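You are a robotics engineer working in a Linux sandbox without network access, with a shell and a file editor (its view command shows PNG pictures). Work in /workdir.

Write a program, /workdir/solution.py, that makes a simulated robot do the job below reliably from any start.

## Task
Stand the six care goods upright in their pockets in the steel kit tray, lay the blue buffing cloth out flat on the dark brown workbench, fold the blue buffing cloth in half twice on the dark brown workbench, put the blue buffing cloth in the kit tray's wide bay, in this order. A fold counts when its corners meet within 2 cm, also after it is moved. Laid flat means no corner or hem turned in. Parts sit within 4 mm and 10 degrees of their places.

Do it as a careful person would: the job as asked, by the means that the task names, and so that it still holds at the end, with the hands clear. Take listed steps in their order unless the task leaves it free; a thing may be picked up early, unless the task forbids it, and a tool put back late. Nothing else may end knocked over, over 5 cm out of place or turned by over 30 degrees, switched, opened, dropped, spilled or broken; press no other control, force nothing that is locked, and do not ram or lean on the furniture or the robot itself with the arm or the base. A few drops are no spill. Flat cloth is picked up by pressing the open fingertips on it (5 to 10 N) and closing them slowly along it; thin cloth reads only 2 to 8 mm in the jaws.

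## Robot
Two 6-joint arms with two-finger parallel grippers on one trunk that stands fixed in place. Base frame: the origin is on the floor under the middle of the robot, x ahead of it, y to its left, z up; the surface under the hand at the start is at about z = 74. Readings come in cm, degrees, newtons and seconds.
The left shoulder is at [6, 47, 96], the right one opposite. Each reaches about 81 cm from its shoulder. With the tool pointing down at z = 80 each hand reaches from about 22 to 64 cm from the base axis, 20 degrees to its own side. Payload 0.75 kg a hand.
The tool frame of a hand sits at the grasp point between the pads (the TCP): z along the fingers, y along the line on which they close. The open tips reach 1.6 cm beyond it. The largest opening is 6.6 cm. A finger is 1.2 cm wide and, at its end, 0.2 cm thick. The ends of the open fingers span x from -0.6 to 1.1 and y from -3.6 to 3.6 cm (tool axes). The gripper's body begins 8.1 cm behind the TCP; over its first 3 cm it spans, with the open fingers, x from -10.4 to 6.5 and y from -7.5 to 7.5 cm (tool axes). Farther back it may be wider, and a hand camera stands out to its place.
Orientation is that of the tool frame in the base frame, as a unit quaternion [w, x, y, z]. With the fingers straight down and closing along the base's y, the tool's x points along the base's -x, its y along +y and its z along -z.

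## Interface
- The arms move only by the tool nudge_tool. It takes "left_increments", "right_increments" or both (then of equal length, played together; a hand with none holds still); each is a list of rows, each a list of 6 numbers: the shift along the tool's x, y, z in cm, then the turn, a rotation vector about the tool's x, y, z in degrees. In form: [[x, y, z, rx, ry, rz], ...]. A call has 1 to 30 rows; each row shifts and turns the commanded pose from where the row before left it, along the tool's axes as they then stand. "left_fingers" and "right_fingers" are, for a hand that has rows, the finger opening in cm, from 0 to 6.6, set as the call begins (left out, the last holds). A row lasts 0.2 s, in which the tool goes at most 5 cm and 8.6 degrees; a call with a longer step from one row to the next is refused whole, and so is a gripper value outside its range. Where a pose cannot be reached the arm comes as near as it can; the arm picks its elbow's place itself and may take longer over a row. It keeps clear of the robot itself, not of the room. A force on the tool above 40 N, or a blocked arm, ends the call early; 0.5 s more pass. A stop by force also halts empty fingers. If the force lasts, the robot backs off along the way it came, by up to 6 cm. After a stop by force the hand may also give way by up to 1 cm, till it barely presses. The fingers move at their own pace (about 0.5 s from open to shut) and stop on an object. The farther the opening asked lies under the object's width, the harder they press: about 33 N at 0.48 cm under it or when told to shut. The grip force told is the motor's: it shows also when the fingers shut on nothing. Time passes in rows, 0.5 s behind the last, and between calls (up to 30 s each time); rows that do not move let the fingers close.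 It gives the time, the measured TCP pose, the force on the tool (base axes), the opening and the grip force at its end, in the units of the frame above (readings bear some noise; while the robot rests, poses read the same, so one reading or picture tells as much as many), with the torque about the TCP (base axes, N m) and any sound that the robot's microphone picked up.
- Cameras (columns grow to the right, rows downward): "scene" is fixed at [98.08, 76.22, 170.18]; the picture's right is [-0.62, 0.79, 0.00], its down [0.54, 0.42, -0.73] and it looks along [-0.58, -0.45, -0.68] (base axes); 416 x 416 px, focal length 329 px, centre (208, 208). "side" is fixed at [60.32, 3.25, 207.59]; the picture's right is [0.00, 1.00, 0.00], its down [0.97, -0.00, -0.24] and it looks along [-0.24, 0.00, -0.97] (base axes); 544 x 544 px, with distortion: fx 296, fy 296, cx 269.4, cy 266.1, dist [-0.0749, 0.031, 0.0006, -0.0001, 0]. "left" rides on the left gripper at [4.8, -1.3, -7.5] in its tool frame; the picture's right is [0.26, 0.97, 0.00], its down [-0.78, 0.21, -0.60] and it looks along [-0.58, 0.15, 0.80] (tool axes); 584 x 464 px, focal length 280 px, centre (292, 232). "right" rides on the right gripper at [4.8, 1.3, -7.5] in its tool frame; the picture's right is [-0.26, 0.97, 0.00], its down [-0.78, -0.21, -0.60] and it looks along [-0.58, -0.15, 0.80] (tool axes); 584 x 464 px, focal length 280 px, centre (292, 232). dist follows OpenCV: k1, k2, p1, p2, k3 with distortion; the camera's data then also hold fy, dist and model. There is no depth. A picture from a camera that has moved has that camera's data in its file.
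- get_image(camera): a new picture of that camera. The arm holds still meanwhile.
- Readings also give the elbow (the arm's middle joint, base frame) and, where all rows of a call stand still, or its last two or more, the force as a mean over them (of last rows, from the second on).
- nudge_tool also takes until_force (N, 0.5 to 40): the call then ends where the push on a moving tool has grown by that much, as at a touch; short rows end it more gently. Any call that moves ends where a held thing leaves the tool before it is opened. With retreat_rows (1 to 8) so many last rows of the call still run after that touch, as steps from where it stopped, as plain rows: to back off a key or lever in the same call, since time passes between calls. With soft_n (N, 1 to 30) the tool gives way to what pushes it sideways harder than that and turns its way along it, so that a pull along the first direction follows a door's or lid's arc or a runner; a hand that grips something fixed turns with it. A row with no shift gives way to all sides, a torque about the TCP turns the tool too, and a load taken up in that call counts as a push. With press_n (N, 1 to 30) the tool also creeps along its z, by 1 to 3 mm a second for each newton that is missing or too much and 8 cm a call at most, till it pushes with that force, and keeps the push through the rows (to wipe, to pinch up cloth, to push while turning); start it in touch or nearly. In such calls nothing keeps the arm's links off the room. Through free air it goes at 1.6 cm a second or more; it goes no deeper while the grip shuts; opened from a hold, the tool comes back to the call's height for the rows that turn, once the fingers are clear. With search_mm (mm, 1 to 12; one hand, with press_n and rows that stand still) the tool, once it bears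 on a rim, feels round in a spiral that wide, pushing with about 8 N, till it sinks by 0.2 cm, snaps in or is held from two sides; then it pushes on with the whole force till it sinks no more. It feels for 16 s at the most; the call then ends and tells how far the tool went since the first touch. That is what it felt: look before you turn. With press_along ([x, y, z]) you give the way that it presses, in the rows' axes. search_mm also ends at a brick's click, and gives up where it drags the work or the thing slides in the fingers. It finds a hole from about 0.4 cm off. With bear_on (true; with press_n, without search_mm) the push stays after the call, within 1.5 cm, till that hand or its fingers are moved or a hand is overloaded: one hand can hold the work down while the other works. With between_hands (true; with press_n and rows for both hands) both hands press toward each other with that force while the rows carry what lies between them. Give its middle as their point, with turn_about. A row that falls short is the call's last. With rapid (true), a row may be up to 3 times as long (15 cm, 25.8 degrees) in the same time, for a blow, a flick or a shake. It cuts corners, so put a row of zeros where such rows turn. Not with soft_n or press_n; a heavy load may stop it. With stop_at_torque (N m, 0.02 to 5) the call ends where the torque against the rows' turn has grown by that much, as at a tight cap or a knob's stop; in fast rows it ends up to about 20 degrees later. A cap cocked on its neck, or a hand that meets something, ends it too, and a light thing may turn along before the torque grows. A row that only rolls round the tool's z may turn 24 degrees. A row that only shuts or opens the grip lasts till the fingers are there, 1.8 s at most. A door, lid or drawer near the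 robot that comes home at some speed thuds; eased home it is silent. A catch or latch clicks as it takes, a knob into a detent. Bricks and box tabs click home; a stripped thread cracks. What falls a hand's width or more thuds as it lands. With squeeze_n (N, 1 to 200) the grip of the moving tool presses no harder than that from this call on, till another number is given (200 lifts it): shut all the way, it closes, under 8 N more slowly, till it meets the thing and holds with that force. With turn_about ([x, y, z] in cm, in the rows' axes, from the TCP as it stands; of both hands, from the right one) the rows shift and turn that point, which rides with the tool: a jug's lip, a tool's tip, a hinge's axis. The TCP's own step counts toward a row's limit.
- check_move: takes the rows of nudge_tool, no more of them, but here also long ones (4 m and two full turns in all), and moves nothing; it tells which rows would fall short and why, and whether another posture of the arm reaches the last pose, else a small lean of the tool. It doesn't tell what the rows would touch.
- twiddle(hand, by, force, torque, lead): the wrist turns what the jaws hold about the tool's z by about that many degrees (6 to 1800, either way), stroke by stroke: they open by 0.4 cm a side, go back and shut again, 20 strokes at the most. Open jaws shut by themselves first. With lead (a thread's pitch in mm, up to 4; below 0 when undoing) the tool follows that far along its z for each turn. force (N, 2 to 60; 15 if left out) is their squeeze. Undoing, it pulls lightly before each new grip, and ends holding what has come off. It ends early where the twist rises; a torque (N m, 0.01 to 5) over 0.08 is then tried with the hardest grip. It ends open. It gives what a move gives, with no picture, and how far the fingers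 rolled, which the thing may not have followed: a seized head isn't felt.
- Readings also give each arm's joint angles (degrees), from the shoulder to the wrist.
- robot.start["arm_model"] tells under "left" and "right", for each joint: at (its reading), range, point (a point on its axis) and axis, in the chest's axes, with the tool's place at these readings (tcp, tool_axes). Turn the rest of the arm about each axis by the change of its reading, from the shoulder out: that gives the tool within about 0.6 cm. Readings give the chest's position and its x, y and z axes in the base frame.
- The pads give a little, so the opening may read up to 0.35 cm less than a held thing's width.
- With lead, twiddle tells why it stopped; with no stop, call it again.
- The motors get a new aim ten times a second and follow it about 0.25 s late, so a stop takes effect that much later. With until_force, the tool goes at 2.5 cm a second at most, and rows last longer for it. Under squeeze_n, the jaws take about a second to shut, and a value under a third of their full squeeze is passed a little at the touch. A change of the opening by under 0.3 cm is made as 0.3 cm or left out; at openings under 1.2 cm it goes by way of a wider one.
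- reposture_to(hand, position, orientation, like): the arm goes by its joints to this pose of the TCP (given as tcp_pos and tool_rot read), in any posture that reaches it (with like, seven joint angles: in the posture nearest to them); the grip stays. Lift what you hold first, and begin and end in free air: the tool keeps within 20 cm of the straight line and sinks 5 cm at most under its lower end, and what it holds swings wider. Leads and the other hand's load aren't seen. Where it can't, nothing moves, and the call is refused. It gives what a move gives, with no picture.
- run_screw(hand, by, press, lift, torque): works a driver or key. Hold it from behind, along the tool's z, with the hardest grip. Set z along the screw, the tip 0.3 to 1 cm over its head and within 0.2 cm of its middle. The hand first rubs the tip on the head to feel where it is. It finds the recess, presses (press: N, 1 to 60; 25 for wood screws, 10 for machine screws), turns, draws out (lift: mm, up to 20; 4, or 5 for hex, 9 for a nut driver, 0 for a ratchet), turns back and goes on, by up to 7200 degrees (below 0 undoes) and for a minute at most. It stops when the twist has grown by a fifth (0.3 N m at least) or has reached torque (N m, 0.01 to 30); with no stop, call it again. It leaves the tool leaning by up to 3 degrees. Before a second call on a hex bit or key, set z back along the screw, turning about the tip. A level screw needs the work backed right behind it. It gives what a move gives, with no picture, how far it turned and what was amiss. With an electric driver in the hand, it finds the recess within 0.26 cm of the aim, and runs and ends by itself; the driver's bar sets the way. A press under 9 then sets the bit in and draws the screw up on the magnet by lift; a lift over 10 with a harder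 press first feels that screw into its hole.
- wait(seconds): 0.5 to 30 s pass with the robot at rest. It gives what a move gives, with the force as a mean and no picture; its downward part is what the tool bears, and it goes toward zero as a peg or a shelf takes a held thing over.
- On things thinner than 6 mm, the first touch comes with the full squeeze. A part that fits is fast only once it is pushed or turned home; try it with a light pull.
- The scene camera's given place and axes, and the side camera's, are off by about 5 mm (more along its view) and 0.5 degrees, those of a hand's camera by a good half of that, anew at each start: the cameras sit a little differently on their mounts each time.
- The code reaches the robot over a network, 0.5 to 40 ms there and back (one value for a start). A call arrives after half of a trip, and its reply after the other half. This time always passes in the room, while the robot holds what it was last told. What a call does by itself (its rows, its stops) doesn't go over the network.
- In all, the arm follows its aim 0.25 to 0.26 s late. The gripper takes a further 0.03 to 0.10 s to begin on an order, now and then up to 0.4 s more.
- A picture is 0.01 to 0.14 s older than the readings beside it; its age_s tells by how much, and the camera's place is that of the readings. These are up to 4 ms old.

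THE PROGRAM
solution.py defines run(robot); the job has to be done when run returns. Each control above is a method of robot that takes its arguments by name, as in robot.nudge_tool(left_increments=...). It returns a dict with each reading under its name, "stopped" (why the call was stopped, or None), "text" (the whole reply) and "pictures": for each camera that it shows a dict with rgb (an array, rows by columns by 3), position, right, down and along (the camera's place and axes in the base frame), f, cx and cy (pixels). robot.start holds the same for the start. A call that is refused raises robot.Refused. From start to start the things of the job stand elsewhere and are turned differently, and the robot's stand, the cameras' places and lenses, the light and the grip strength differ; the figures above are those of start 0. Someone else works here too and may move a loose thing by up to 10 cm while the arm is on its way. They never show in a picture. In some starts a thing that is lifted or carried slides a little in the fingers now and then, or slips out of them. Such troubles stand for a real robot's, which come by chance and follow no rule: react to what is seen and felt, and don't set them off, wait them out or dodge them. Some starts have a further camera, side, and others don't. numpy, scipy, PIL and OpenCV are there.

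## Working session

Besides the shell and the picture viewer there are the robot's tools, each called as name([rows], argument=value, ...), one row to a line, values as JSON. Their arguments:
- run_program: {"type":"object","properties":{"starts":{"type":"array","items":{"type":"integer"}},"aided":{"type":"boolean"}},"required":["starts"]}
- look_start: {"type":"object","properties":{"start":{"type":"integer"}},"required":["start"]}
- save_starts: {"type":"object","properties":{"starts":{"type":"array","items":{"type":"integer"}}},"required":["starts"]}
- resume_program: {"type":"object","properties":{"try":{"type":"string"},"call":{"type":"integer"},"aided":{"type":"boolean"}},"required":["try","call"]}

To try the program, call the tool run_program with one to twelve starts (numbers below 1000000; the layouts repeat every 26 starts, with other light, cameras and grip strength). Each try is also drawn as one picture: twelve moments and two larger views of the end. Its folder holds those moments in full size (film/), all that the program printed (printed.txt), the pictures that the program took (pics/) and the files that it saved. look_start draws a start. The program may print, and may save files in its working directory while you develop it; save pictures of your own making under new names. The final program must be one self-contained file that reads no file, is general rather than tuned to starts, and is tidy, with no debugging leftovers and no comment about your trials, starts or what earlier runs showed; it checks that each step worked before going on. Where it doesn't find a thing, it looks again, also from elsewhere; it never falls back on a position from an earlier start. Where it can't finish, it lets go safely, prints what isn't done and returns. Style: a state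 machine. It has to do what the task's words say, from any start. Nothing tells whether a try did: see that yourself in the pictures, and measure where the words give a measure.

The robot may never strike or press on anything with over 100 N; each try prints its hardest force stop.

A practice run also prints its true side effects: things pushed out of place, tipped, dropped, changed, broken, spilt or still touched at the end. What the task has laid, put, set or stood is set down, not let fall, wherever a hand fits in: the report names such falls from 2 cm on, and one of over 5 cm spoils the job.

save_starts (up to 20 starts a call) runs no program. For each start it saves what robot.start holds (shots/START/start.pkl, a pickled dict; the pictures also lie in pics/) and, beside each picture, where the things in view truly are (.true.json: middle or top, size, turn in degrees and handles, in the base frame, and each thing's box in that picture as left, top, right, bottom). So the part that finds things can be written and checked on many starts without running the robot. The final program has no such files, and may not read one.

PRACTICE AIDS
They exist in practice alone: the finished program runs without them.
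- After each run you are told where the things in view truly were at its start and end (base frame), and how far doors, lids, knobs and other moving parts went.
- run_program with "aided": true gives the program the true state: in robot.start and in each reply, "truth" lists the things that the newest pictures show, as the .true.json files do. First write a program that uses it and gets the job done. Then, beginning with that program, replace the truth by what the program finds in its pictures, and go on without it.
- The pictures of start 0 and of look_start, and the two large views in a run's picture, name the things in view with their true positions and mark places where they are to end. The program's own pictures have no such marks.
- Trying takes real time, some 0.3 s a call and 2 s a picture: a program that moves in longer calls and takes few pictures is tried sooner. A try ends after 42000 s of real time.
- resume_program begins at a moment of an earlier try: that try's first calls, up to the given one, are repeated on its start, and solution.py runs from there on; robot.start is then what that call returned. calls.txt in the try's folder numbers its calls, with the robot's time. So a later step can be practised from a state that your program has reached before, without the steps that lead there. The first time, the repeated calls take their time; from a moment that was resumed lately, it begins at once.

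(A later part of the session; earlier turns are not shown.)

```bash
cd /workdir && cat src/h_hold.py
```

```text
# ---------------------------------------------------------------- holding the cloth

FINGERTIP = vec(0.35, 0, TIP)
JOINT_SOFTNESS = vec(0.16, 0.16, 0.19, 0.5, 0.5, 0.5)
LEANS = np.arange(0.0, 72.0)
SPREAD = 4.0


def tips_at(point, R):
    return Pose(point - R @ FINGERTIP, R)


def lean_needed(arm, point, R, axis, reach):
    """The least turn of the tool about `axis` through its tips that brings the wrist within `reach`."""
    back = R @ (arm.model.wrist - FINGERTIP)
    along, angles = axis * (axis @ back), np.radians(LEANS)[:, None]
    wrists = point + along + (back - along) * np.cos(angles) + np.cross(axis, back) * np.sin(angles)
    wrists = arm.base_fault(arm.errors).local(wrists)
    bent = arm.model.posture(wrists)[:, 1] - arm.errors[1] < arm.model.limits[1, 1] - 2.5
    easy = bent & (np.linalg.norm(wrists - arm.shoulder, axis=1) < reach)
    return LEANS[easy.argmax() if easy.any() else -1]


def reaching(arm, point, R):
    """The tool with its tips at the point and axes R, leaning away from its shoulder as far as it has to."""
    axis = np.cross(unit(flat(point - arm.shoulder)), UP)
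    return tips_at(point, turn(lean_needed(arm, point, R, axis, 57.0) * axis) @ R)


@functools.lru_cache(maxsize=None)
def gripper_tree():
    return spatial.cKDTree(gripper_cloud(SPREAD))


def arms_apart(joints):
    """The gap between the arms at the given joint angles."""
    if len(joints) < 2:
        return np.inf
    tools = [arm.tool_at(q) for arm, q in joints.items()]
    limbs = [np.linspace(tool.apply(arm.model.wrist), arm.model.chain(q + arm.errors[:6])[1][2], 7)
             for tool, (arm, q) in zip(tools, joints.items())]
    hands = gripper_tree().query(tools[0].local(tools[1].apply(gripper_cloud(SPREAD))))[0].min()
    forearms = [gripper_tree().query(tool.local(limb))[0].min() - 5.5 for tool, limb in zip(tools, limbs[::-1])]
    return min(hands, *forearms, spatial.distance.cdist(*limbs).min() - 11)


def passage(world, joints, stages, room=0.3):
    """The arms' joints after they have gone from `joints` through stages of poses, or None if they cannot."""
    joints = dict(joints)
    for stage in stages:
        for arm, pose in zip(joints, stage):
            path = arm.line([pose], 3.0, seed=joints[arm])
            if path is None or any(q[4] < 10 or abs(q[5]) > 172 for q in path):
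                WHY['joints ' + arm.side] += 1
                return None
            if world.gaps(pose.apply(gripper_cloud(3.0)))[1:].min() < room:
                WHY['room %s %s' % (arm.side, 'walls foam plate bin rags t t t t t t t'.split()[world.gaps(pose.apply(gripper_cloud(3.0)))[1:].argmin()])] += 1
                return None
            joints[arm] = path[-1]
        if arms_apart(joints) < 1.5:
            WHY['apart'] += 1
            return None
    return joints


class Pinch:
    """How a hand sets its open fingertips on the cloth round a point, with its camera facing `yaw`."""

    def __init__(self, arm, point, yaw, eye_distance=18.0):
        self.arm, self.point, self.yaw, self.eye_distance = arm, on_bench(point), yaw, eye_distance
        self.level, ahead = pointing_down(yaw), direction(yaw)
        axis = np.cross(ahead * np.sign(ahead @ (self.point - arm.shoulder)), UP)
        self.lean = lean_needed(arm, self.point, self.level, axis, 57.5)
        R = turn(self.lean * axis) @ self.level
        edge = vec(0.5 * np.clip(-R[2, 0] / 0.15, -1, 1), 0, 0)
        self.tool = Pose(self.point + 0.2 * UP - R @ (FINGERTIP + edge), R)
        self.lookout = Pose(self.point - R @ arm.mount.apply(eye_distance * unit((0, -0.4, 1))), R)
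        self.lookout = self.lookout.shifted(max(BENCH + 8 - self.lookout.apply(FINGERTIP)[2], 0) * UP)
        self.joints = arm.joints_for(self.tool, np.zeros(6))
        self.lookout_joints = None if self.joints is None else arm.joints_for(self.lookout, self.joints)

    def shifted(self, shift):
        return Pinch(self.arm, self.point + shift, self.yaw, self.eye_distance)

    def sideways(self, way):
        """The direction in which the fingers close, as far as it goes that way."""
        closing = self.level[:, 1]
        return closing * np.clip(1.5 * closing @ unit(way), -1, 1)

    def pressing(self, force):
        """Joints at which the fingertips bear down with about that force."""
        return self.joints - 0.46 * force * JOINT_SOFTNESS * self.arm.model.jacobian(self.joints)[1][2]

    def fits(self, world):
        return (self.joints is not None and self.lean <= 48 and self.tool.apply(GRIPPER[-8:])[:, 2].min() > BENCH + 1.6
                and world.gaps(self.tool.apply(gripper_cloud(SPREAD)))[1:].min() > 0.6)

    def cost(self, world):
        """How awkward the pinch is; infinite where the hand does not reach or fit, with some reach to spare."""
        if self.lookout_joints is None or abs(self.joints[5]) > 165 or self.joints[4] < 12 or not self.fits(world):
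            return np.inf
        gap = min(world.gaps(tool.apply(gripper_cloud(opening)))[1:].min()
                  for tool, opening in ((self.tool, SPREAD), (self.lookout, OPEN)))
        if gap < 0.6 or self.shifted(1.8 * unit(flat(self.point - self.arm.shoulder))).joints is None:
            return np.inf
        return (self.lean / 25) ** 2 + max(2.5 - gap, 0) + max(abs(self.joints[5]) - 90, 0) / 60


class Carry:
    """One or two hands that carry the cloth together, to stations: their middle's x, y and z, their turn and their span."""

    def __init__(self, pinches):
        self.pinches, self.arms = pinches, [pinch.arm for pinch in pinches]
        self.middle = np.mean([pinch.point for pinch in pinches], axis=0)
        self.line = pinches[0].point - pinches[-1].point
        self.station = vec(*self.middle[:2], BENCH + 2.2, 0, norm(self.line))

    def tips(self, station):
        return [station[:3] + about_z(station[3]) @ unit(pinch.point - self.middle) * station[4] / 2 for pinch in self.pinches]

    def stages(self, stations, step=4.0):
        """The tools' poses on the way through the stations."""
        fine = [self.station]
        for end in stations:
            change = np.abs(end - fine[-1])
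            fine += list(np.linspace(fine[-1], end, int(max(norm(change[:3]), change[3] / 3, change[4] / 2) / step) + 2)[1:])
        return [[reaching(pinch.arm, tip, about_z(station[3]) @ pinch.level) for pinch, tip in zip(self.pinches, self.tips(station))]
                for station in fine[1:]]

    def passable(self, world, stations):
        return passage(world, {pinch.arm: pinch.joints for pinch in self.pinches}, self.stages(stations, 6.0)) is not None


class FaceGrip:
    """How a hand takes all the layers of a folded cloth at an open corner, `inset` from its `side`.

    A stroke raises the end into an arch. The hand then lies over, slides its lower finger in under the arch and shuts."""

    ROLL, GAPE = 50.0, 4.2

    def __init__(self, arm, corner, inward, side, inset, facing, askew):
        self.arm, self.corner, self.inward, self.side, self.inset = arm, corner, inward, side, inset
        self.facing, self.askew = facing, askew
        self.hem = corner - inset * side
        self.stroke = Pinch(arm, self.hem + 1.4 * inward, heading(inward), 20.0)
        self.level = pointing_down(heading(inward) + askew + facing)
        self.axis = np.cross(about_z(askew) @ inward, UP)

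    def shifted(self, shift):
        return FaceGrip(self.arm, self.corner + shift, self.inward, self.side, self.inset, self.facing, self.askew)

    def pose(self, point, roll, spin=0.0):
        """The tool with its tips at a point, lying over by `roll` and turned about the vertical by `spin`."""
        return reaching(self.arm, point, about_z(spin) @ turn(roll * self.axis) @ self.level)

    def lower_tip(self, depth, height, opening=GAPE):
        """The tool lying over with its lower fingertip so far inside the hem and above the bench."""
        R = turn(self.ROLL * self.axis) @ self.level
        tip = self.hem + depth * about_z(self.askew) @ self.inward + height * UP
        return Pose(tip - R @ (FINGERTIP + vec(0, -np.sign(R[2, 1]) * opening / 2, 0)), R)

    def tip_of(self, tool):
        """How far inside the hem and above the bench the open tool's lower fingertip is."""
        tip = tool.apply(FINGERTIP + vec(0, -np.sign(tool.R[2, 1]) * self.GAPE / 2, 0)) - self.hem
        return vec(tip @ about_z(self.askew) @ self.inward, tip[2])

    def lying_over(self):
        turned = reaching(self.arm, self.hem - 3 * self.inward + 5 * UP, turn(0.5 * self.ROLL * self.axis) @ self.level)
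        return [turned, self.lower_tip(-2.2, 1.5), self.lower_tip(-1.6, 0.5)]

    def sliding_in(self):
        return [self.lower_tip(-1.1, -0.1), self.lower_tip(0.8, -0.1), self.lower_tip(2.1, 0.9)]

    def shut(self):
        return self.lower_tip(2.1, 1.2, 0)

    def joints_when_shut(self, world):
        """The joints at the end of the grip, or None if the hand does not reach or fit on the way there."""
        if not np.isfinite(self.stroke.cost(world)):
            WHY['stroke ' + self.arm.side] += 1
            return None
        poses = [self.stroke.tool.shifted(3 * UP), *self.lying_over(), *self.sliding_in(), self.shut()]
        return passage(world, {self.arm: self.stroke.joints}, [[pose] for pose in poses], 1.0)


class Hands:
    """What the hands do with the cloth."""

    def __init__(self, body, world):
        self.body, self.world = body, world
        self.taken_at = {}

    def sight(self, sheet, pinch, point, radius):
        """Bring the open hand above a pinch. Returns how far from its charted place the hand sees the cloth round a point."""
        body, arm = self.body, pinch.arm
        body.rise(arm, 82)
        body.travel(arm, pinch.lookout_joints, 86, OPEN)
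        shift = sheet.offset(body.look(arm), point, radius)
        if shift is None:
            raise Trouble("the cloth does not lie as it was seen")
        return shift

    def press(self, pinch, opening, force):
        body, arm = self.body, pinch.arm
        if pinch.joints is None:
            raise Trouble("the %s hand does not reach the cloth" % arm.side)
        body.move(arm, [pinch.tool.shifted(4 * UP), pinch.tool.shifted(1.2 * UP)], 2.5, opening)
        body.settle([arm], 0.22)
        self.slide([pinch], None, force)
        P('  pressed', arm.side, 'lean', pinch.lean, (arm.tool.p - pinch.tool.p).round(1), 'F', arm.force[2])

    def slide(self, pinches, opening, force):
        """Set the fingers' opening while the hands go on to pinches close by, bearing down."""
        paths = {pinch.arm: np.linspace(pinch.arm.goal, pinch.pressing(force), 5)[1:] for pinch in pinches}
        self.body.follow(paths, opening, free=False, squeeze_n=60)

    def pinch(self, pinch, inward):
        """Press the open fingertips on the cloth, draw the outer one to the inner one and lift a little. Returns the pinch then."""
        body, arm = self.body, pinch.arm
        shut = pinch.shifted(pinch.sideways(inward) * SPREAD / 2)
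        shut = pinch if shut.joints is None else shut
        for force in (7, 9):
            self.press(pinch, SPREAD, force)
            self.taken_at[arm] = shut.tool
            try:
                self.slide([shut], 0.0, force)
            except Slip:
                body.set_fingers([arm], 0.0)
            body.move(arm, [shut.tool.shifted(2 * UP)], 1.0, 0.0, free=False)
            P('  pinched', arm.side, arm.opening)
            if self.holding(arm):
                return shut
        raise Trouble("the %s hand does not get hold of the cloth" % arm.side)

    def take_by_faces(self, grip):
        """Arch the end, feel for the bench, slide a finger along it under the arch, and shut."""
        body, arm = self.body, grip.arm
        self.press(grip.stroke, OPEN, 5.5)
        body.set_fingers([arm], 3.3, squeeze_n=200)
        body.move(arm, [grip.stroke.tool.shifted(1.3 * UP)], 1.0, 3.8, free=False)
        body.move(arm, [grip.stroke.tool.shifted(3.5 * UP)], 1.5, OPEN, free=False)
        body.move(arm, grip.lying_over(), 2.5, grip.GAPE)
        body.settle([arm], 0.2)
        CLOTH('arch', grip)
        body.move(arm, [grip.lower_tip(-1.4, -0.8)], 0.4, free=False)
        floor = grip.tip_of(arm.tool)[1]
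        P('  touch', grip.tip_of(arm.tool), arm.force)
        body.move(arm, [grip.lower_tip(-1.2, floor - 0.25), grip.lower_tip(1.0, floor - 0.25)], 0.5, free=False)
        P('  slid', grip.tip_of(arm.tool), arm.force)
        lag = np.clip(1.0 - grip.tip_of(arm.tool)[0], 0, 1.2)
        body.move(arm, [grip.lower_tip(1.0 + lag, floor - 0.1), grip.lower_tip(2.1 + lag / 2, floor + 0.9)], 0.5, free=False)
        P('  in', grip.tip_of(arm.tool))
        CLOTH('in', grip)
        body.follow({arm: arm.line([grip.shut()], 1.0, 3)}, 0.0, free=False)
        self.taken_at[arm] = grip.shut()
        CLOTH('shut %.2f' % arm.opening, grip)

    def holding(self, arm, least=0.08):
        return arm in self.taken_at and least < arm.opening < 2.0

    def carry(self, carry, stations, step=2.5):
        self.body.move_both(dict(zip(carry.arms, zip(*carry.stages(stations)))), step, free=False)
        carry.station = stations[-1]
        if not all(self.holding(arm) for arm in carry.arms):
            raise Trouble("the cloth has left the fingers")

    def stretch(self, carry, step, most):
        """Part the hands until the cloth between them holds them back; returns their span then."""
        while True:
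            span = norm(np.subtract(*[arm.tool.apply(FINGERTIP) for arm in carry.arms]))
            P('  span %.1f lag %.2f' % (span, carry.station[4] - span))
            if carry.station[4] - span > 0.75 or carry.station[4] + step > most:
                return span
            self.carry(carry, [carry.station + vec(0, 0, 0, 0, step)])

    def iron(self, carry):
        """Press the fingertips down and part them, the outer ones outward, so that the pinched pleats lie flat again."""
        stages = []
        for held, tip in zip(carry.pinches, carry.tips(carry.station)):
            shut = Pinch(held.arm, tip, held.yaw + carry.station[3])
            parted = shut.shifted(shut.sideways(flat(tip - carry.station[:3])) * SPREAD / 2)
            if shut.fits(self.world) and parted.fits(self.world):
                stages.append((shut, parted))
        P('  iron', len(stages))
        if stages:
            self.body.move_both({shut.arm: [shut.tool.shifted(0.7 * UP)] for shut, _ in stages}, 2.0, free=False)
            for pinches, opening in zip(zip(*stages), (None, SPREAD + 0.4)):
                self.slide(pinches, opening, 4)

    def let_go(self, carry, opening):
        """Open the fingers and draw them up and away."""
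        self.body.set_fingers(carry.arms, opening)
        self.taken_at.clear()
        paths = {}
        for arm, tip in zip(carry.arms, carry.tips(carry.station)):
            tool, away = arm.tool_at(arm.goal), unit(flat(arm.shoulder - tip))
            paths[arm] = [tool.shifted(3 * UP + away), tool.shifted(10 * UP + 5 * away)]
        self.body.move_both(paths, 1.5, free=False)

    def put_back(self):
        """Lower what the hands hold to where they took it, let go, and rise."""
        body = self.body
        tools = {arm: tool for arm, tool in self.taken_at.items() if self.holding(arm, 0.02)}
        if tools:
            above = lambda arm: tools[arm].shifted(max(arm.tool.p[2] - tools[arm].p[2], 2) * UP)
            far = [arm for arm in tools if norm(flat(arm.tool.p - tools[arm].p)) > 8]
            if far and len(tools) == 1:
                body.rise(far[0], BENCH + 29)
            for stage in (above, lambda arm: tools[arm].shifted(0.8 * UP)):
                goals = {arm: arm.joints_for(stage(arm), np.zeros(6)) for arm in tools}
                if all(q is not None for q in goals.values()):
                    count = max(len(arm.sweep(q)) for arm, q in goals.items())
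                    body.follow({arm: np.linspace(arm.goal, q, 2 * count + 1)[1:] for arm, q in goals.items()}, free=False)
        body.set_fingers(body.arms, SPREAD, squeeze_n=200)
        self.taken_at.clear()
        for arm in body.arms:
            body.rise(arm)
```

```bash
cd /workdir && cat src/g_sheet.py src/dev3.py mk.sh sim.py sh.py
```

```text
# ---------------------------------------------------------------- seeing the cloth

LENGTH, WIDTH = 38.8, 29.3
CLOTH_POINTS = BENCH_CHART.points(BENCH + 0.2)


def flat(point):
    return vec(point[0], point[1], 0.0)


def on_bench(point):
    return vec(point[0], point[1], BENCH)


def disk(radius):
    size = 2 * int(round(radius / BENCH_CHART.cell)) + 1
    return cv2.getStructuringElement(cv2.MORPH_ELLIPSE, (size, size))


def sharpness(view, points, steepest=0.68):
    """How well a view shows points on the bench: 0 where it does not, or only at a slant."""
    distance = np.linalg.norm(points - view.pose.p, axis=-1)
    steep = (view.pose.p[2] - points[..., 2]) / distance
    return np.where(view.shows(view.project(points)) & (steep > steepest), steep ** 3 / distance, 0)


def cloth_chart(view):
    """How much each cell of the bench's chart looks like the cloth, blue or white amid blue, in a view."""
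    tint = view.tint - view.bench_tint.astype(np.float32)
    blueness = tint[..., 1] - tint[..., 0]
    blue_or_white = np.clip(np.minimum((blueness + 0.3 * tint[..., 2] - 0.42) / 0.3, (blueness - 0.12) / 0.1) + 0.5, 0, 1)
    pixels = view.project(CLOTH_POINTS)
    blue = cv2.morphologyEx((sample(view.likeness("blue"), pixels) > 0.5).astype(np.uint8), cv2.MORPH_OPEN, disk(0.2))
    return sample(blue_or_white, pixels) * cv2.dilate(blue, disk(1.4))


def weave_chart(view):
    """For each cell, a complex number whose angle is four times the heading of the cloth's white lines there."""
    blueness = cv2.GaussianBlur(sample(view.tint[..., 1] - view.tint[..., 0], view.project(CLOTH_POINTS)), (0, 0), 1.2)
    slope = np.gradient(blueness, axis=1) + 1j * np.gradient(blueness, axis=0)
    return ndimage.uniform_filter(slope ** 4 / (np.abs(slope) ** 2 + 1e-9), 7)


Tip = collections.namedtuple("Tip", "place legs bulge")


class Sheet:
    """The cloth as views of the bench show it, each place taken from the view that shows it best."""

    def __init__(self, world):
        self.bench = world.surface()
        self.likeness, self.sharpness = np.zeros((2, *BENCH_CHART.shape), np.float32)
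        self.mask, self.weave = np.zeros(BENCH_CHART.shape, np.uint8), np.zeros(BENCH_CHART.shape, complex)
        self.area, self.outline, self.depth = 0.0, None, None

    def add(self, view):
        likeness, shown = cloth_chart(view), sharpness(view, CLOTH_POINTS)
        better = shown > self.sharpness
        self.likeness[better], self.sharpness[better] = likeness[better], shown[better]
        self.weave[better] = weave_chart(view)[better]
        mask = cv2.morphologyEx((cv2.GaussianBlur(self.likeness, (0, 0), 0.7) > 0.5).astype(np.uint8), cv2.MORPH_OPEN, disk(0.4))
        pieces, count = ndimage.label(mask)
        sizes = ndimage.sum(self.bench, pieces, range(1, count + 1)) * BENCH_CHART.cell ** 2
        if count and sizes.max() > 8:
            self.mask = ndimage.binary_fill_holes(pieces == 1 + sizes.argmax()).astype(np.uint8)
            contour = cv2.findContours(self.mask, cv2.RETR_EXTERNAL, cv2.CHAIN_APPROX_NONE)[0][0][:, 0]
            self.outline = np.column_stack([BENCH_CHART.places(contour), np.full(len(contour), BENCH)])
            self.area = self.mask.sum() * BENCH_CHART.cell ** 2
            self.depth = distance_chart(self.mask == 0) - distance_chart(self.mask == 1)

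    def unseen(self):
        """Points to which the cloth may go on beyond what the views show."""
        return CLOTH_POINTS[(cv2.dilate(self.mask, disk(1.0)) > 0) & (self.sharpness == 0)]

    def rectangle(self):
        """The least rectangle round the cloth: a frame with y along its long side, toward the left, and its size."""
        (x, y), size, angle = cv2.minAreaRect(self.outline[:, :2].astype(np.float32))
        return Pose(vec(x, y, BENCH), about_z(wrap(angle + 90 * (size[0] > size[1]), 180))), np.sort(size)

    def corner(self, far, left):
        """Where the cloth's edges meet at a corner of its rectangle, given by signs, and how far it stays from there."""
        frame, size = self.rectangle()
        points = frame.local(self.outline)[:, :2] * (far, left)
        gaps = np.linalg.norm(points - size / 2, axis=1)
        corner = np.percentile(points[gaps < gaps.min() + 4.5], 85, axis=0)
        return frame.apply(np.append(corner * (far, left), 0)), np.linalg.norm(points - corner, axis=1).min()

    def strays(self, size):
        """How far at the most the outline strays from a rectangle of that size: by its corners' places, and by cuts and dents."""
        signs = np.array([(1, 1), (1, -1), (-1, -1), (-1, 1)])
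        corners, cuts = zip(*[self.corner(*sign) for sign in signs])
        seen, ideal = (points @ (1, 1j) for points in (np.array(corners)[:, :2], signs * size / 2))
        fitted = seen.mean() + ideal * np.exp(1j * np.angle(np.vdot(ideal, seen - seen.mean())))
        dents = -on_chart(self.depth, np.linspace(corners, np.roll(corners, 1, axis=0), 60))
        return np.abs(seen - fitted).max(), max(*cuts, dents.max())

    def tips(self):
        """The outline's convex corners, each with the directions of its two legs."""
        ring = np.vstack([self.outline, self.outline[:1]])
        run = np.append(0, np.cumsum(np.linalg.norm(np.diff(ring, axis=0), axis=1)))
        steps = np.arange(0, run[-1], 0.2)
        at = lambda shift: np.column_stack([np.interp(steps + shift, run, ring[:, i], period=run[-1]) for i in range(3)])
        bulge = on_chart(self.depth, (at(-2.5) + at(2.5)) / 2) > 0
        bulge = bulge * np.linalg.norm((at(-2.5) + at(2.5)) / 2 - at(0), axis=1)
        found = np.flatnonzero((bulge == ndimage.maximum_filter1d(bulge, 21, mode="wrap")) & (bulge > 0.6))
        places, legs = at(0), [at(5 * side) - at(side) for side in (-1, 1)]
        return [Tip(places[i], [unit(leg[i]) for leg in legs], bulge[i]) for i in found]

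    def alignment(self, start, end):
        """How well the white lines on the cloth's side of a line follow it, from -1 to 1: they do along a hem that lies on top."""
        inward = unit(np.cross(end - start, UP))
        inward *= np.sign(inward @ (self.outline.mean(0) - start))
        points = np.linspace(start, end, 160)[:, None] + np.arange(0, 6, 0.25)[:, None] * inward
        weave = (on_chart(self.weave, points) * (on_chart(self.depth, points) > 1.2)).reshape(4, -1)
        return np.mean((weave.sum(1) * np.exp(-4j * np.radians(heading(end - start)))).real / (np.abs(weave).sum(1) + 1e-3))

    def offset(self, view, point, radius):
        """How far from where it was charted a closer view shows the cloth round a point, or None if it differs."""
        likeness, shown = cloth_chart(view), sharpness(view, CLOTH_POINTS, 0.4)
        column, row = np.round(BENCH_CHART.cells(point)).astype(int)
        half, reach = int(radius / BENCH_CHART.cell), 20
        around = lambda chart, size: cv2.getRectSubPix(np.float32(chart), (2 * size + 1,) * 2, (float(column), float(row)))
        weight = around(shown > 0, half) * disk(half * BENCH_CHART.cell)
        misfit = cv2.matchTemplate(around(self.likeness, half + reach), around(likeness, half), cv2.TM_SQDIFF, mask=weight)
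        shifts = np.stack(np.meshgrid(*[np.arange(-reach, reach + 1)] * 2), -1) * BENCH_CHART.cell
        misfit = misfit * BENCH_CHART.cell ** 2 + 0.3 * np.linalg.norm(shifts, axis=2)
        share = np.exp((misfit.min() - misfit) / 0.3)
        shift = (shifts * share[..., None]).sum((0, 1)) / share.sum()
        cloth = (around(likeness, half) * weight).sum() * BENCH_CHART.cell ** 2
        P('  offset', -shift, 'misfit %.1f cloth %.0f' % (misfit.min(), cloth))
        return flat(-shift) if misfit.min() < 2 + radius and norm(shift) < 3.6 and cloth > 6 else None


import pickle, time
LOG=[]; OUT=open('out.txt','w'); T0=time.time(); WHY=collections.Counter()
np.set_printoptions(linewidth=200,suppress=True,precision=2,legacy='1.25')
class Spy:
    def __init__(s,r): s.r=r; s.start=r.start; s.Refused=r.Refused; s.clock=r.start.get('clock',0); s.truth=r.start.get('truth'); s.n=0; s.last=r.start; s.aided='truth' in r.start; SPY.append(s)
    def __getattr__(s,name):
        def call(**k):
            try: r=getattr(s.r,name)(**k)
            except s.Refused as e: P('REFUSED',name,str(e)[:200]); s.n+=1; raise
            s.n+=1; s.clock=r.get('clock',s.clock); s.truth=r.get('truth',s.truth); s.aided|='truth' in r
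            if 'clock' in r: s.last=r
            extra={k:v for k,v in r.items() if k not in ('text','pictures','truth','stopped','clock','chest position','chest axes') and not k.startswith(('left_','right_')) and 'joints allow' not in k and 'stops so far' not in k}
            if extra and name!='get_image': P('EXTRA',name,str(extra)[:400])
            if r.get('stopped'): P('STOPPED',name,r['stopped'])
            return r
        return call
SPY=[]; JOBS=[]; GAUGE=[np.zeros(3)]
def P(*a): print('[%d %.0fs]'%(SPY[0].n,SPY[0].clock),*a,file=OUT,flush=True)
def true(name): return [t for t in (SPY[0].truth or []) if name in t['name']]
def CLOTH(tag,grip=None):
    if not SPY[0].aided: return
    cams=JOBS[0].body.fixed_cameras
    if grip is not None: JOBS[0].body.look(grip.arm); LOG[-1]['tag']=tag; cams=[None]+cams
    if tag=='decide': cams=[None]+cams
    TRUTH.clear()
    for cam in cams:
        if cam: SPY[0].get_image(camera=cam)
        if true('blue'): break
    else: return P('TRUE',tag,'not seen')
    t=true('blue')[0]; tr=true('steel kit tray')
    if tr: GAUGE[0]=flat(JOBS[0].world.tray.p-tr[0]['centre'])
    c=np.array(t['own_corners'])+GAUGE[0]; d=np.sort(spatial.distance.pdist(c)); h=np.sort(spatial.distance.pdist(c[:,:2]))
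    TRUTH[:]=[d,t]
    if grip is None: P('TRUE',tag,'open',t['lies_open'],'top',t['top_z'],(c-BENCH*UP).round(1).tolist(),'gaps',d.round(1),'level %.1f'%h[-1])
    else: P('TRUE',tag,'in',((c-grip.hem)@grip.inward).round(1),'side',((c-grip.hem)@grip.side).round(1),'z',(c[:,2]-BENCH).round(1),'top',t['top_z'],'max %.1f'%d[-1])
VIEWS=[]; TRUTH=[]; OPT=eval('dict(%s)'%open('/workdir/opts.txt').read())
def EXTRA(job,point):
    a=job.left; qs=list(itertools.islice(a.viewpoints(point,(26,30,34),87),30))
    for q in qs[::max(len(qs)//3,1)][:3]: job.body.travel(a,q,fingers=OPEN); job.body.look(a); LOG[-1]['tag']='bay'
_decide=ClothJob.decide
def decide(s):
    r=_decide(s); P('VERDICT',r.__name__)
    if TRUTH and OPT.get('gate'):
        d,t=TRUTH
        if r.__name__=='fold_again' and d[1]>2.3: P('GATE strip'); s.done=[]; r=s.spread
        if r.__name__=='stow' and d[-1]>2.6: P('GATE quarter'); s.done=[]; r=s.pull
    return None if OPT.get('once') and r.__name__ in('spread','pull') and s.attempts['first fold'] else r
ClothJob.decide=decide
_add=Sheet.add
def add(s,v):
    if not s.sharpness.any(): VIEWS.clear()
    VIEWS.append(v); _add(s,v)
Sheet.add=add
def SHOW(job):
    sheet=job.sheet; im=np.zeros(BENCH_CHART.shape+(3,),np.uint8); best=np.zeros(BENCH_CHART.shape)
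    for v in VIEWS:
        s=sharpness(v,CLOTH_POINTS); b=s>best; im[b]=sample(v.rgb,v.project(CLOTH_POINTS))[b]; best[b]=s[b]
    im=(255*(im/255.)**0.7).astype(np.uint8)
    for t in sheet.tips(): cv2.circle(im,tuple(np.round(BENCH_CHART.cells(t.place)).astype(int).tolist()),4,(255,0,0),1)
    im=cv2.getRectSubPix(im,(260,300),tuple(map(float,BENCH_CHART.cells(sheet.outline.mean(0))))).transpose(1,0,2)[::-1,::-1]
    cv2.imwrite('sheet_%04d.jpg'%SPY[0].n,np.ascontiguousarray(im[:,:,::-1])); P('  views',len(VIEWS))
_look=Body.look
def look(self,arm):
    v=_look(self,arm); v.n=SPY[0].n
    LOG.append(dict(n=SPY[0].n,side=arm.side,q=arm.q.copy(),pose=(v.pose.p,v.pose.R),mount=(arm.mount.p,arm.mount.R),opening=arm.opening,truth=SPY[0].truth,errors=arm.errors.copy(),tint=v.bench_tint))
    return v
Body.look=look
def dump(**k): pickle.dump(dict(log=LOG,start={a:b for a,b in SPY[0].start.items() if a!='pictures'},**k),open('log.pkl','wb'))
def bare_view(v):
    for k in ('smooth','shade','tint','tint_bounds','rgb'): v.__dict__.pop(k,None)
    v.likenesses={}; return v
class Saver(pickle.Pickler):
    def persistent_id(s,o):
        if isinstance(o,type) and globals().get(o.__name__) is o and o.__module__==Pose.__module__: return ('cls',o.__name__)
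        if isinstance(o,Spy): return ('robot',)
        if isinstance(o,Kind): return ('kind',o.name)
        if isinstance(o,np.ndarray) and o.shape[:2]==(464,584) and o.dtype==np.float32: return ('none',)
class Loader(pickle.Unpickler):
    def persistent_load(s,p): return None if p[0]=='none' else globals()[p[1]] if p[0]=='cls' else SPY[0] if p[0]=='robot' else KINDS[p[1]]
def mark(r): return [r['clock']]+list(r['left_tcp_pos'])+list(r['right_tcp_pos'])
def keep(job,state):
    import gzip
    with gzip.open('ck_%d.pkz'%SPY[0].n,'wb',1) as f:
        pickle.dump(dict(n=SPY[0].n,mark=mark(SPY[0].last),state=state),f); Saver(f).dump(job)
    P('KEPT',state)
def opener(f):
    import gzip
    return gzip.open(f,'rb') if f.endswith('z') else open(f,'rb')
def revive():
    import glob
    m=np.array(mark(SPY[0].start)); best=[]
    for f in glob.glob('/workdir/runs/*/ck_*.pk?'):
        h=pickle.load(opener(f)); d=np.abs(np.array(h['mark'])-m); best.append((d[0]*0.05+d[1:].sum(),f))
    d,f=min(best,key=lambda b:(round(b[0],2),[-ord(c) for c in b[1]]))
    with opener(f) as fh: h=pickle.load(fh); job=Loader(fh).load()
    (job.world.__dict__).setdefault('cramped',[]); SPY[0].n=h['n']; P('REVIVED',f,'%.2f'%d,h['state']); job.body.note(SPY[0].start)
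    if d>1.0:
        for arm in job.body.arms: job.body.synchronise(arm)
    return job,h['state']
KEEP={'chart_bench','fold_once','fold_again','stow','spread'}
def drive(job,state):
    while state:
        if state.__name__ in KEEP: keep(job,state.__name__)
        if state.__name__ in('spread','pull') and time.time()-T0>OPT.get('real',1e9): return P('TIME')
        if state.__name__=='choose' and not OPT.get('goods',1): return
        if state.__name__ in OPT.get('stop',()): return
        WHY.clear(); t=time.time()
        try: state=state()
        except Trouble as trouble: state=job.recover(state,trouble)
        if WHY: P('  why',dict(WHY))
Machine.run=drive
def variant():
    L=open('/workdir/variants.txt').read().strip().split('\n'); open('/workdir/variants.txt','w').write('\n'.join(L[1:]+L[:1])); P('VARIANT',L[0]); return eval('dict(%s)'%L[0])
def main(robot):
    if robot.start['clock']<1:
        job=Job(robot); JOBS.append(job); job.run(job.wake); state='finish'
    else:
        job,state=revive(); JOBS.append(job)
    if isinstance(job,Job):
        job=ClothJob(job); state='chart_bench'
    job.run(getattr(job,state)); job.job.finish(); P('END',job.done,dict(job.attempts))
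def run(robot):
    robot=Spy(robot)
    try: main(robot)
    except Exception:
        import traceback; P(traceback.format_exc()); print('EXC')
    P('real',time.time()-T0)
    dump()
#!/bin/bash
cat "$@" > solution.py; python3 -c "import ast;ast.parse(open('solution.py').read())"
# offline run of the cloth states: exact arms, drawn pictures, scripted cloth
import sys,os,json,glob,traceback,types
args=sys.argv[1:]; os.makedirs('/tmp/sim%d'%os.getpid(),exist_ok=True); os.chdir('/tmp/sim%d'%os.getpid())
for _f in sorted(glob.glob('/workdir/src/[a-z]_*.py'))+['/workdir/src/dev3.py']: exec(compile(open(_f).read(),_f,'exec'))
class Fake: start={}; Refused=KeyError
Spy(Fake()); KEEP.clear(); VERBOSE='-v' in args; LINES=[]
def P(*a):
    t=' '.join(map(str,a))
    if VERBOSE or t.startswith(('FOLD','STOW',' plan','PULL','TROUBLE','  why','END')): print(t[:230])
SHOW=lambda j:None; EXTRA=lambda j,p:None
def truth(n):
    th={}
    for f in glob.glob('/workdir/shots/%d/pics/*.true.json'%n):
        for t in json.load(open(f))['things']: th[t['name']]=t
    return th
TEX=Chart((0,-120),(110,90),0.2); S=types.SimpleNamespace()
def rect(frame,a,b): return frame.apply(np.array([(-a,-b,0),(a,-b,0),(a,b,0),(-a,b,0)])/2)
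def paint():
    im=np.full(TEX.shape+(3,),(150,150,135),np.uint8); T=Pose(S.table,np.eye(3))
    for poly,col in ((rect(T,72,158),(59,55,54)),(rect(T.shifted(vec(25,-9.2,0)),36,27.5),(170,100,60)),(rect(T.shifted(vec(-3,-38,0)),15,15),(150,135,50)),(rect(S.tray,26.8,24.6),(170,170,170)),(S.cloth,(55,85,130))):
        im[TEX.polygon(poly)>0]=col
    S.im=im
def picture(self,cam):
    a=self.left if cam=='left' else self.right; pose=a.camera_at(a.q)[0]; SPY[0].n+=1
    pic=dict(rgb=np.zeros((464,584,3),np.uint8),position=pose.p,right=pose.R[:,0],down=pose.R[:,1],along=pose.R[:,2],f=280,cx=292,cy=232)
    pts=vec(25,-20,BENCH+0.2)+np.array([(0,0,0),(1,0,0),(1,1,0),(0,1,0)])*5; K=np.array([[280,0,291.5],[0,280,231.5],[0,0,1]])
    H=K@pose.R.T@np.column_stack([vec(0.2,0,0),vec(0,0.2,0),vec(*TEX.low,BENCH+0.2)-pose.p])
    pic['rgb']=cv2.warpPerspective(S.im,H,(584,464)); return View(pic)
def send(self,rows,fingers=None,**o):
    SPY[0].n+=1; SPY[0].clock+=0.5+0.2*max(map(len,rows.values()))
    for a,r in rows.items():
        assert all(norm(x[:3])<=5 and norm(x[3:])<=8.6 for x in r),('row too long',max(norm(x[:3]) for x in r),max(norm(x[3:]) for x in r))
        a.q=a.goal.copy()
        if fingers is not None: a.opening=max(fingers,0.37)
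    g=arms_apart({a:a.q for a in self.arms})
    if g<1: print('ARMS MEET %.1f'%g)
Body.send=send; Body.picture=picture; Body.wait=lambda s,t:None; Arm.learn_give=lambda s,m:None; Job.locate_tray=lambda s:(s.body.park(s.right),s.body.travel(s.left,next(s.left.viewpoints(s.world.tray.apply([0,0,FOAM]),(28,33,38),87))))
_expect=ClothJob.expect
def expect(s,lay,*a): S.lay=lay; _expect(s,lay,*a)
ClothJob.expect=expect
_let=Hands.let_go
def let_go(s,carry,o):
    _let(s,carry,o); l=S.lay; w=l.way
    if l.hang==28: S.cloth=rect(l.frame,WIDTH,LENGTH)
    elif l.hang==14.5: S.cloth=rect(l.frame,WIDTH/2,LENGTH)
    elif l.hang==22: S.cloth=l.frame.apply(np.array([(11.7,24.2,0),(-11.7,6.55,0),(-6.6,0,0),(-11.7,-6.55,0),(11.7,-24.2,0)])*vec(w,1,1))
    else: S.cloth=l.frame.apply(np.array([(18,0,0),(0,9,0),(-20,0,0),(0,-9,0)])*vec(w,1,1))
    paint()
Hands.let_go=let_go
_att=ClothJob.attempt
ClothJob.attempt=lambda s,w,l:_att(s,w,min(l,4))
World.chart_rim=lambda s,v:setattr(s,'to_bin',s.to_bin+1.5)
Sheet.alignment=lambda s,a,b:0.8
Hands.stretch=lambda s,c,step,most:most-3
_fa=ClothJob.fold_again
def fold_again(s):
    r=_fa(s)
    if s.done[-1:]==['second fold']: S.cloth=rect(S.lay.frame@Pose((0,LENGTH/4,0),np.eye(3)),WIDTH/2,LENGTH/2); paint()
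    return r
ClothJob.fold_again=fold_again
TABLES={(55,-35.5):(4,6,7,10,11,13,14,16,17,22,25),(60,-30.5):(0,1,2,20),(60,-20.5):(9,),(60,-10.5):(3,8,12,15,18,19,21,23),(65,-10.5):(5,),(50,-40.5):(24,)}
for n in [int(a) for a in args if a!='-v']:
    th=truth(n); t=th['steel kit tray']; S.tray=level_frame(*t['centre'][:2],t['yaw']); S.table=next(vec(*k,BENCH) for k,v in TABLES.items() if n in v)
    S.cloth=np.array(th['blue buffing cloth']['corners']); m=S.cloth.mean(0); S.cloth=m+(S.cloth-m)*1.1; paint()
    with open('/workdir/runs/014_start1/ck_277.pkl','rb') as fh: pickle.load(fh); job=Loader(fh).load()
    w=job.world; w.cramped=[]; w.move_tray(S.tray); pts=BENCH_CHART.points(BENCH); col=sample(S.im,TEX.cells(pts))
    w.bare=col[...,0]==59; w.to_bin=distance_chart((col[...,0]==170)&(col[...,1]==100))-2.5; w.to_cloth=distance_chart(col[...,2]==130)
    print('== layout',n,'tray',S.tray.p[:2],round(t['yaw']),'table',S.table[:2]); SPY[0].n=SPY[0].clock=0; t0=time.time()
    c=ClothJob(job)
    try: c.run(c.chart_bench); print('END',c.done,dict(c.attempts),'calls',SPY[0].n,'sim %.0f'%SPY[0].clock,'cpu %.0f'%(time.time()-t0))
    except Exception: print(traceback.format_exc()[-900:])
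exec(open('an.py').read())
import re,gzip
def P(*a): pass
WHY=collections.Counter()
class Loader(pickle.Unpickler):
    def persistent_load(s,p): return None if p[0] in('none','robot') else globals()[p[1]] if p[0]=='cls' else KINDS[p[1]]
def job_of(f):
    with (gzip.open(f) if f.endswith('z') else open(f,'rb')) as fh: pickle.load(fh); return Loader(fh).load()
def sheets(d):
    L,vs=hand_views(d); world=job_of(sorted(glob.glob('runs/%s/ck_*.pkz'%d),key=os.path.getmtime)[-1]).world; true=None
    for l in open('runs/%s/out.txt'%d):
        m=re.match(r'\[(\d+) .*TRUE decide open (\S+) top (\S+) (\[\[.*\]\])',l)
        if m: true=(float(m[2]),float(m[3]),np.array(eval(m[4]))+BENCH*UP)
        m=re.match(r'\[(\d+) .* views (\d+)',l)
        if m:
            s=Sheet(world); s.n=int(m[1]); s.true=true; s.run=d; s.views=[v for v in vs if v.n<=s.n][-int(m[2]):]
            for v in s.views: s.add(v)
            yield s
def mosaic(sheet,r=27,k=1.3,lines=(),text=''):
    im=np.zeros(BENCH_CHART.shape+(3,),np.uint8); best=np.zeros(BENCH_CHART.shape)
    for v in sheet.views:
        s=sharpness(v,CLOTH_POINTS); b=s>best; im[b]=sample(v.rgb,v.project(CLOTH_POINTS))[b]; best[b]=s[b]
    im=(255*(im/255.)**0.7).astype(np.uint8); px=lambda p:tuple(np.round(BENCH_CHART.cells(p)).astype(int).tolist())
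    for t in sheet.tips(): cv2.circle(im,px(t.place),4,(255,0,0),1)
    if sheet.true:
        for c in sheet.true[2]: cv2.circle(im,px(c),1,(255,255,0),2)
    for i,(a,b) in enumerate(lines): cv2.line(im,px(a),px(b),((0,255,0),(255,0,255))[i>0],1)
    im=cv2.getRectSubPix(im,(int(r*8),int(r*10)),tuple(map(float,BENCH_CHART.cells(sheet.rectangle()[0].p)))).transpose(1,0,2)[::-1,::-1]
    im=cv2.resize(np.ascontiguousarray(im),None,fx=k,fy=k); cv2.putText(im,'%s/%d %s'%(sheet.run.replace('_start','.'),sheet.n,text),(2,12),0,0.42,(255,255,0)); return im
```

```bash
cd /workdir; ls runs | tail -20
```

```text
109_start1
110_start1
111_start1
112_start1
113_start1
114_start1
115_start1
116_start1
117_start1
118_start1
119_start1
120_start1
121_start15
121_start16
121_start27
121_start50
122_start20
122_start3
122_start8
122_start9
```

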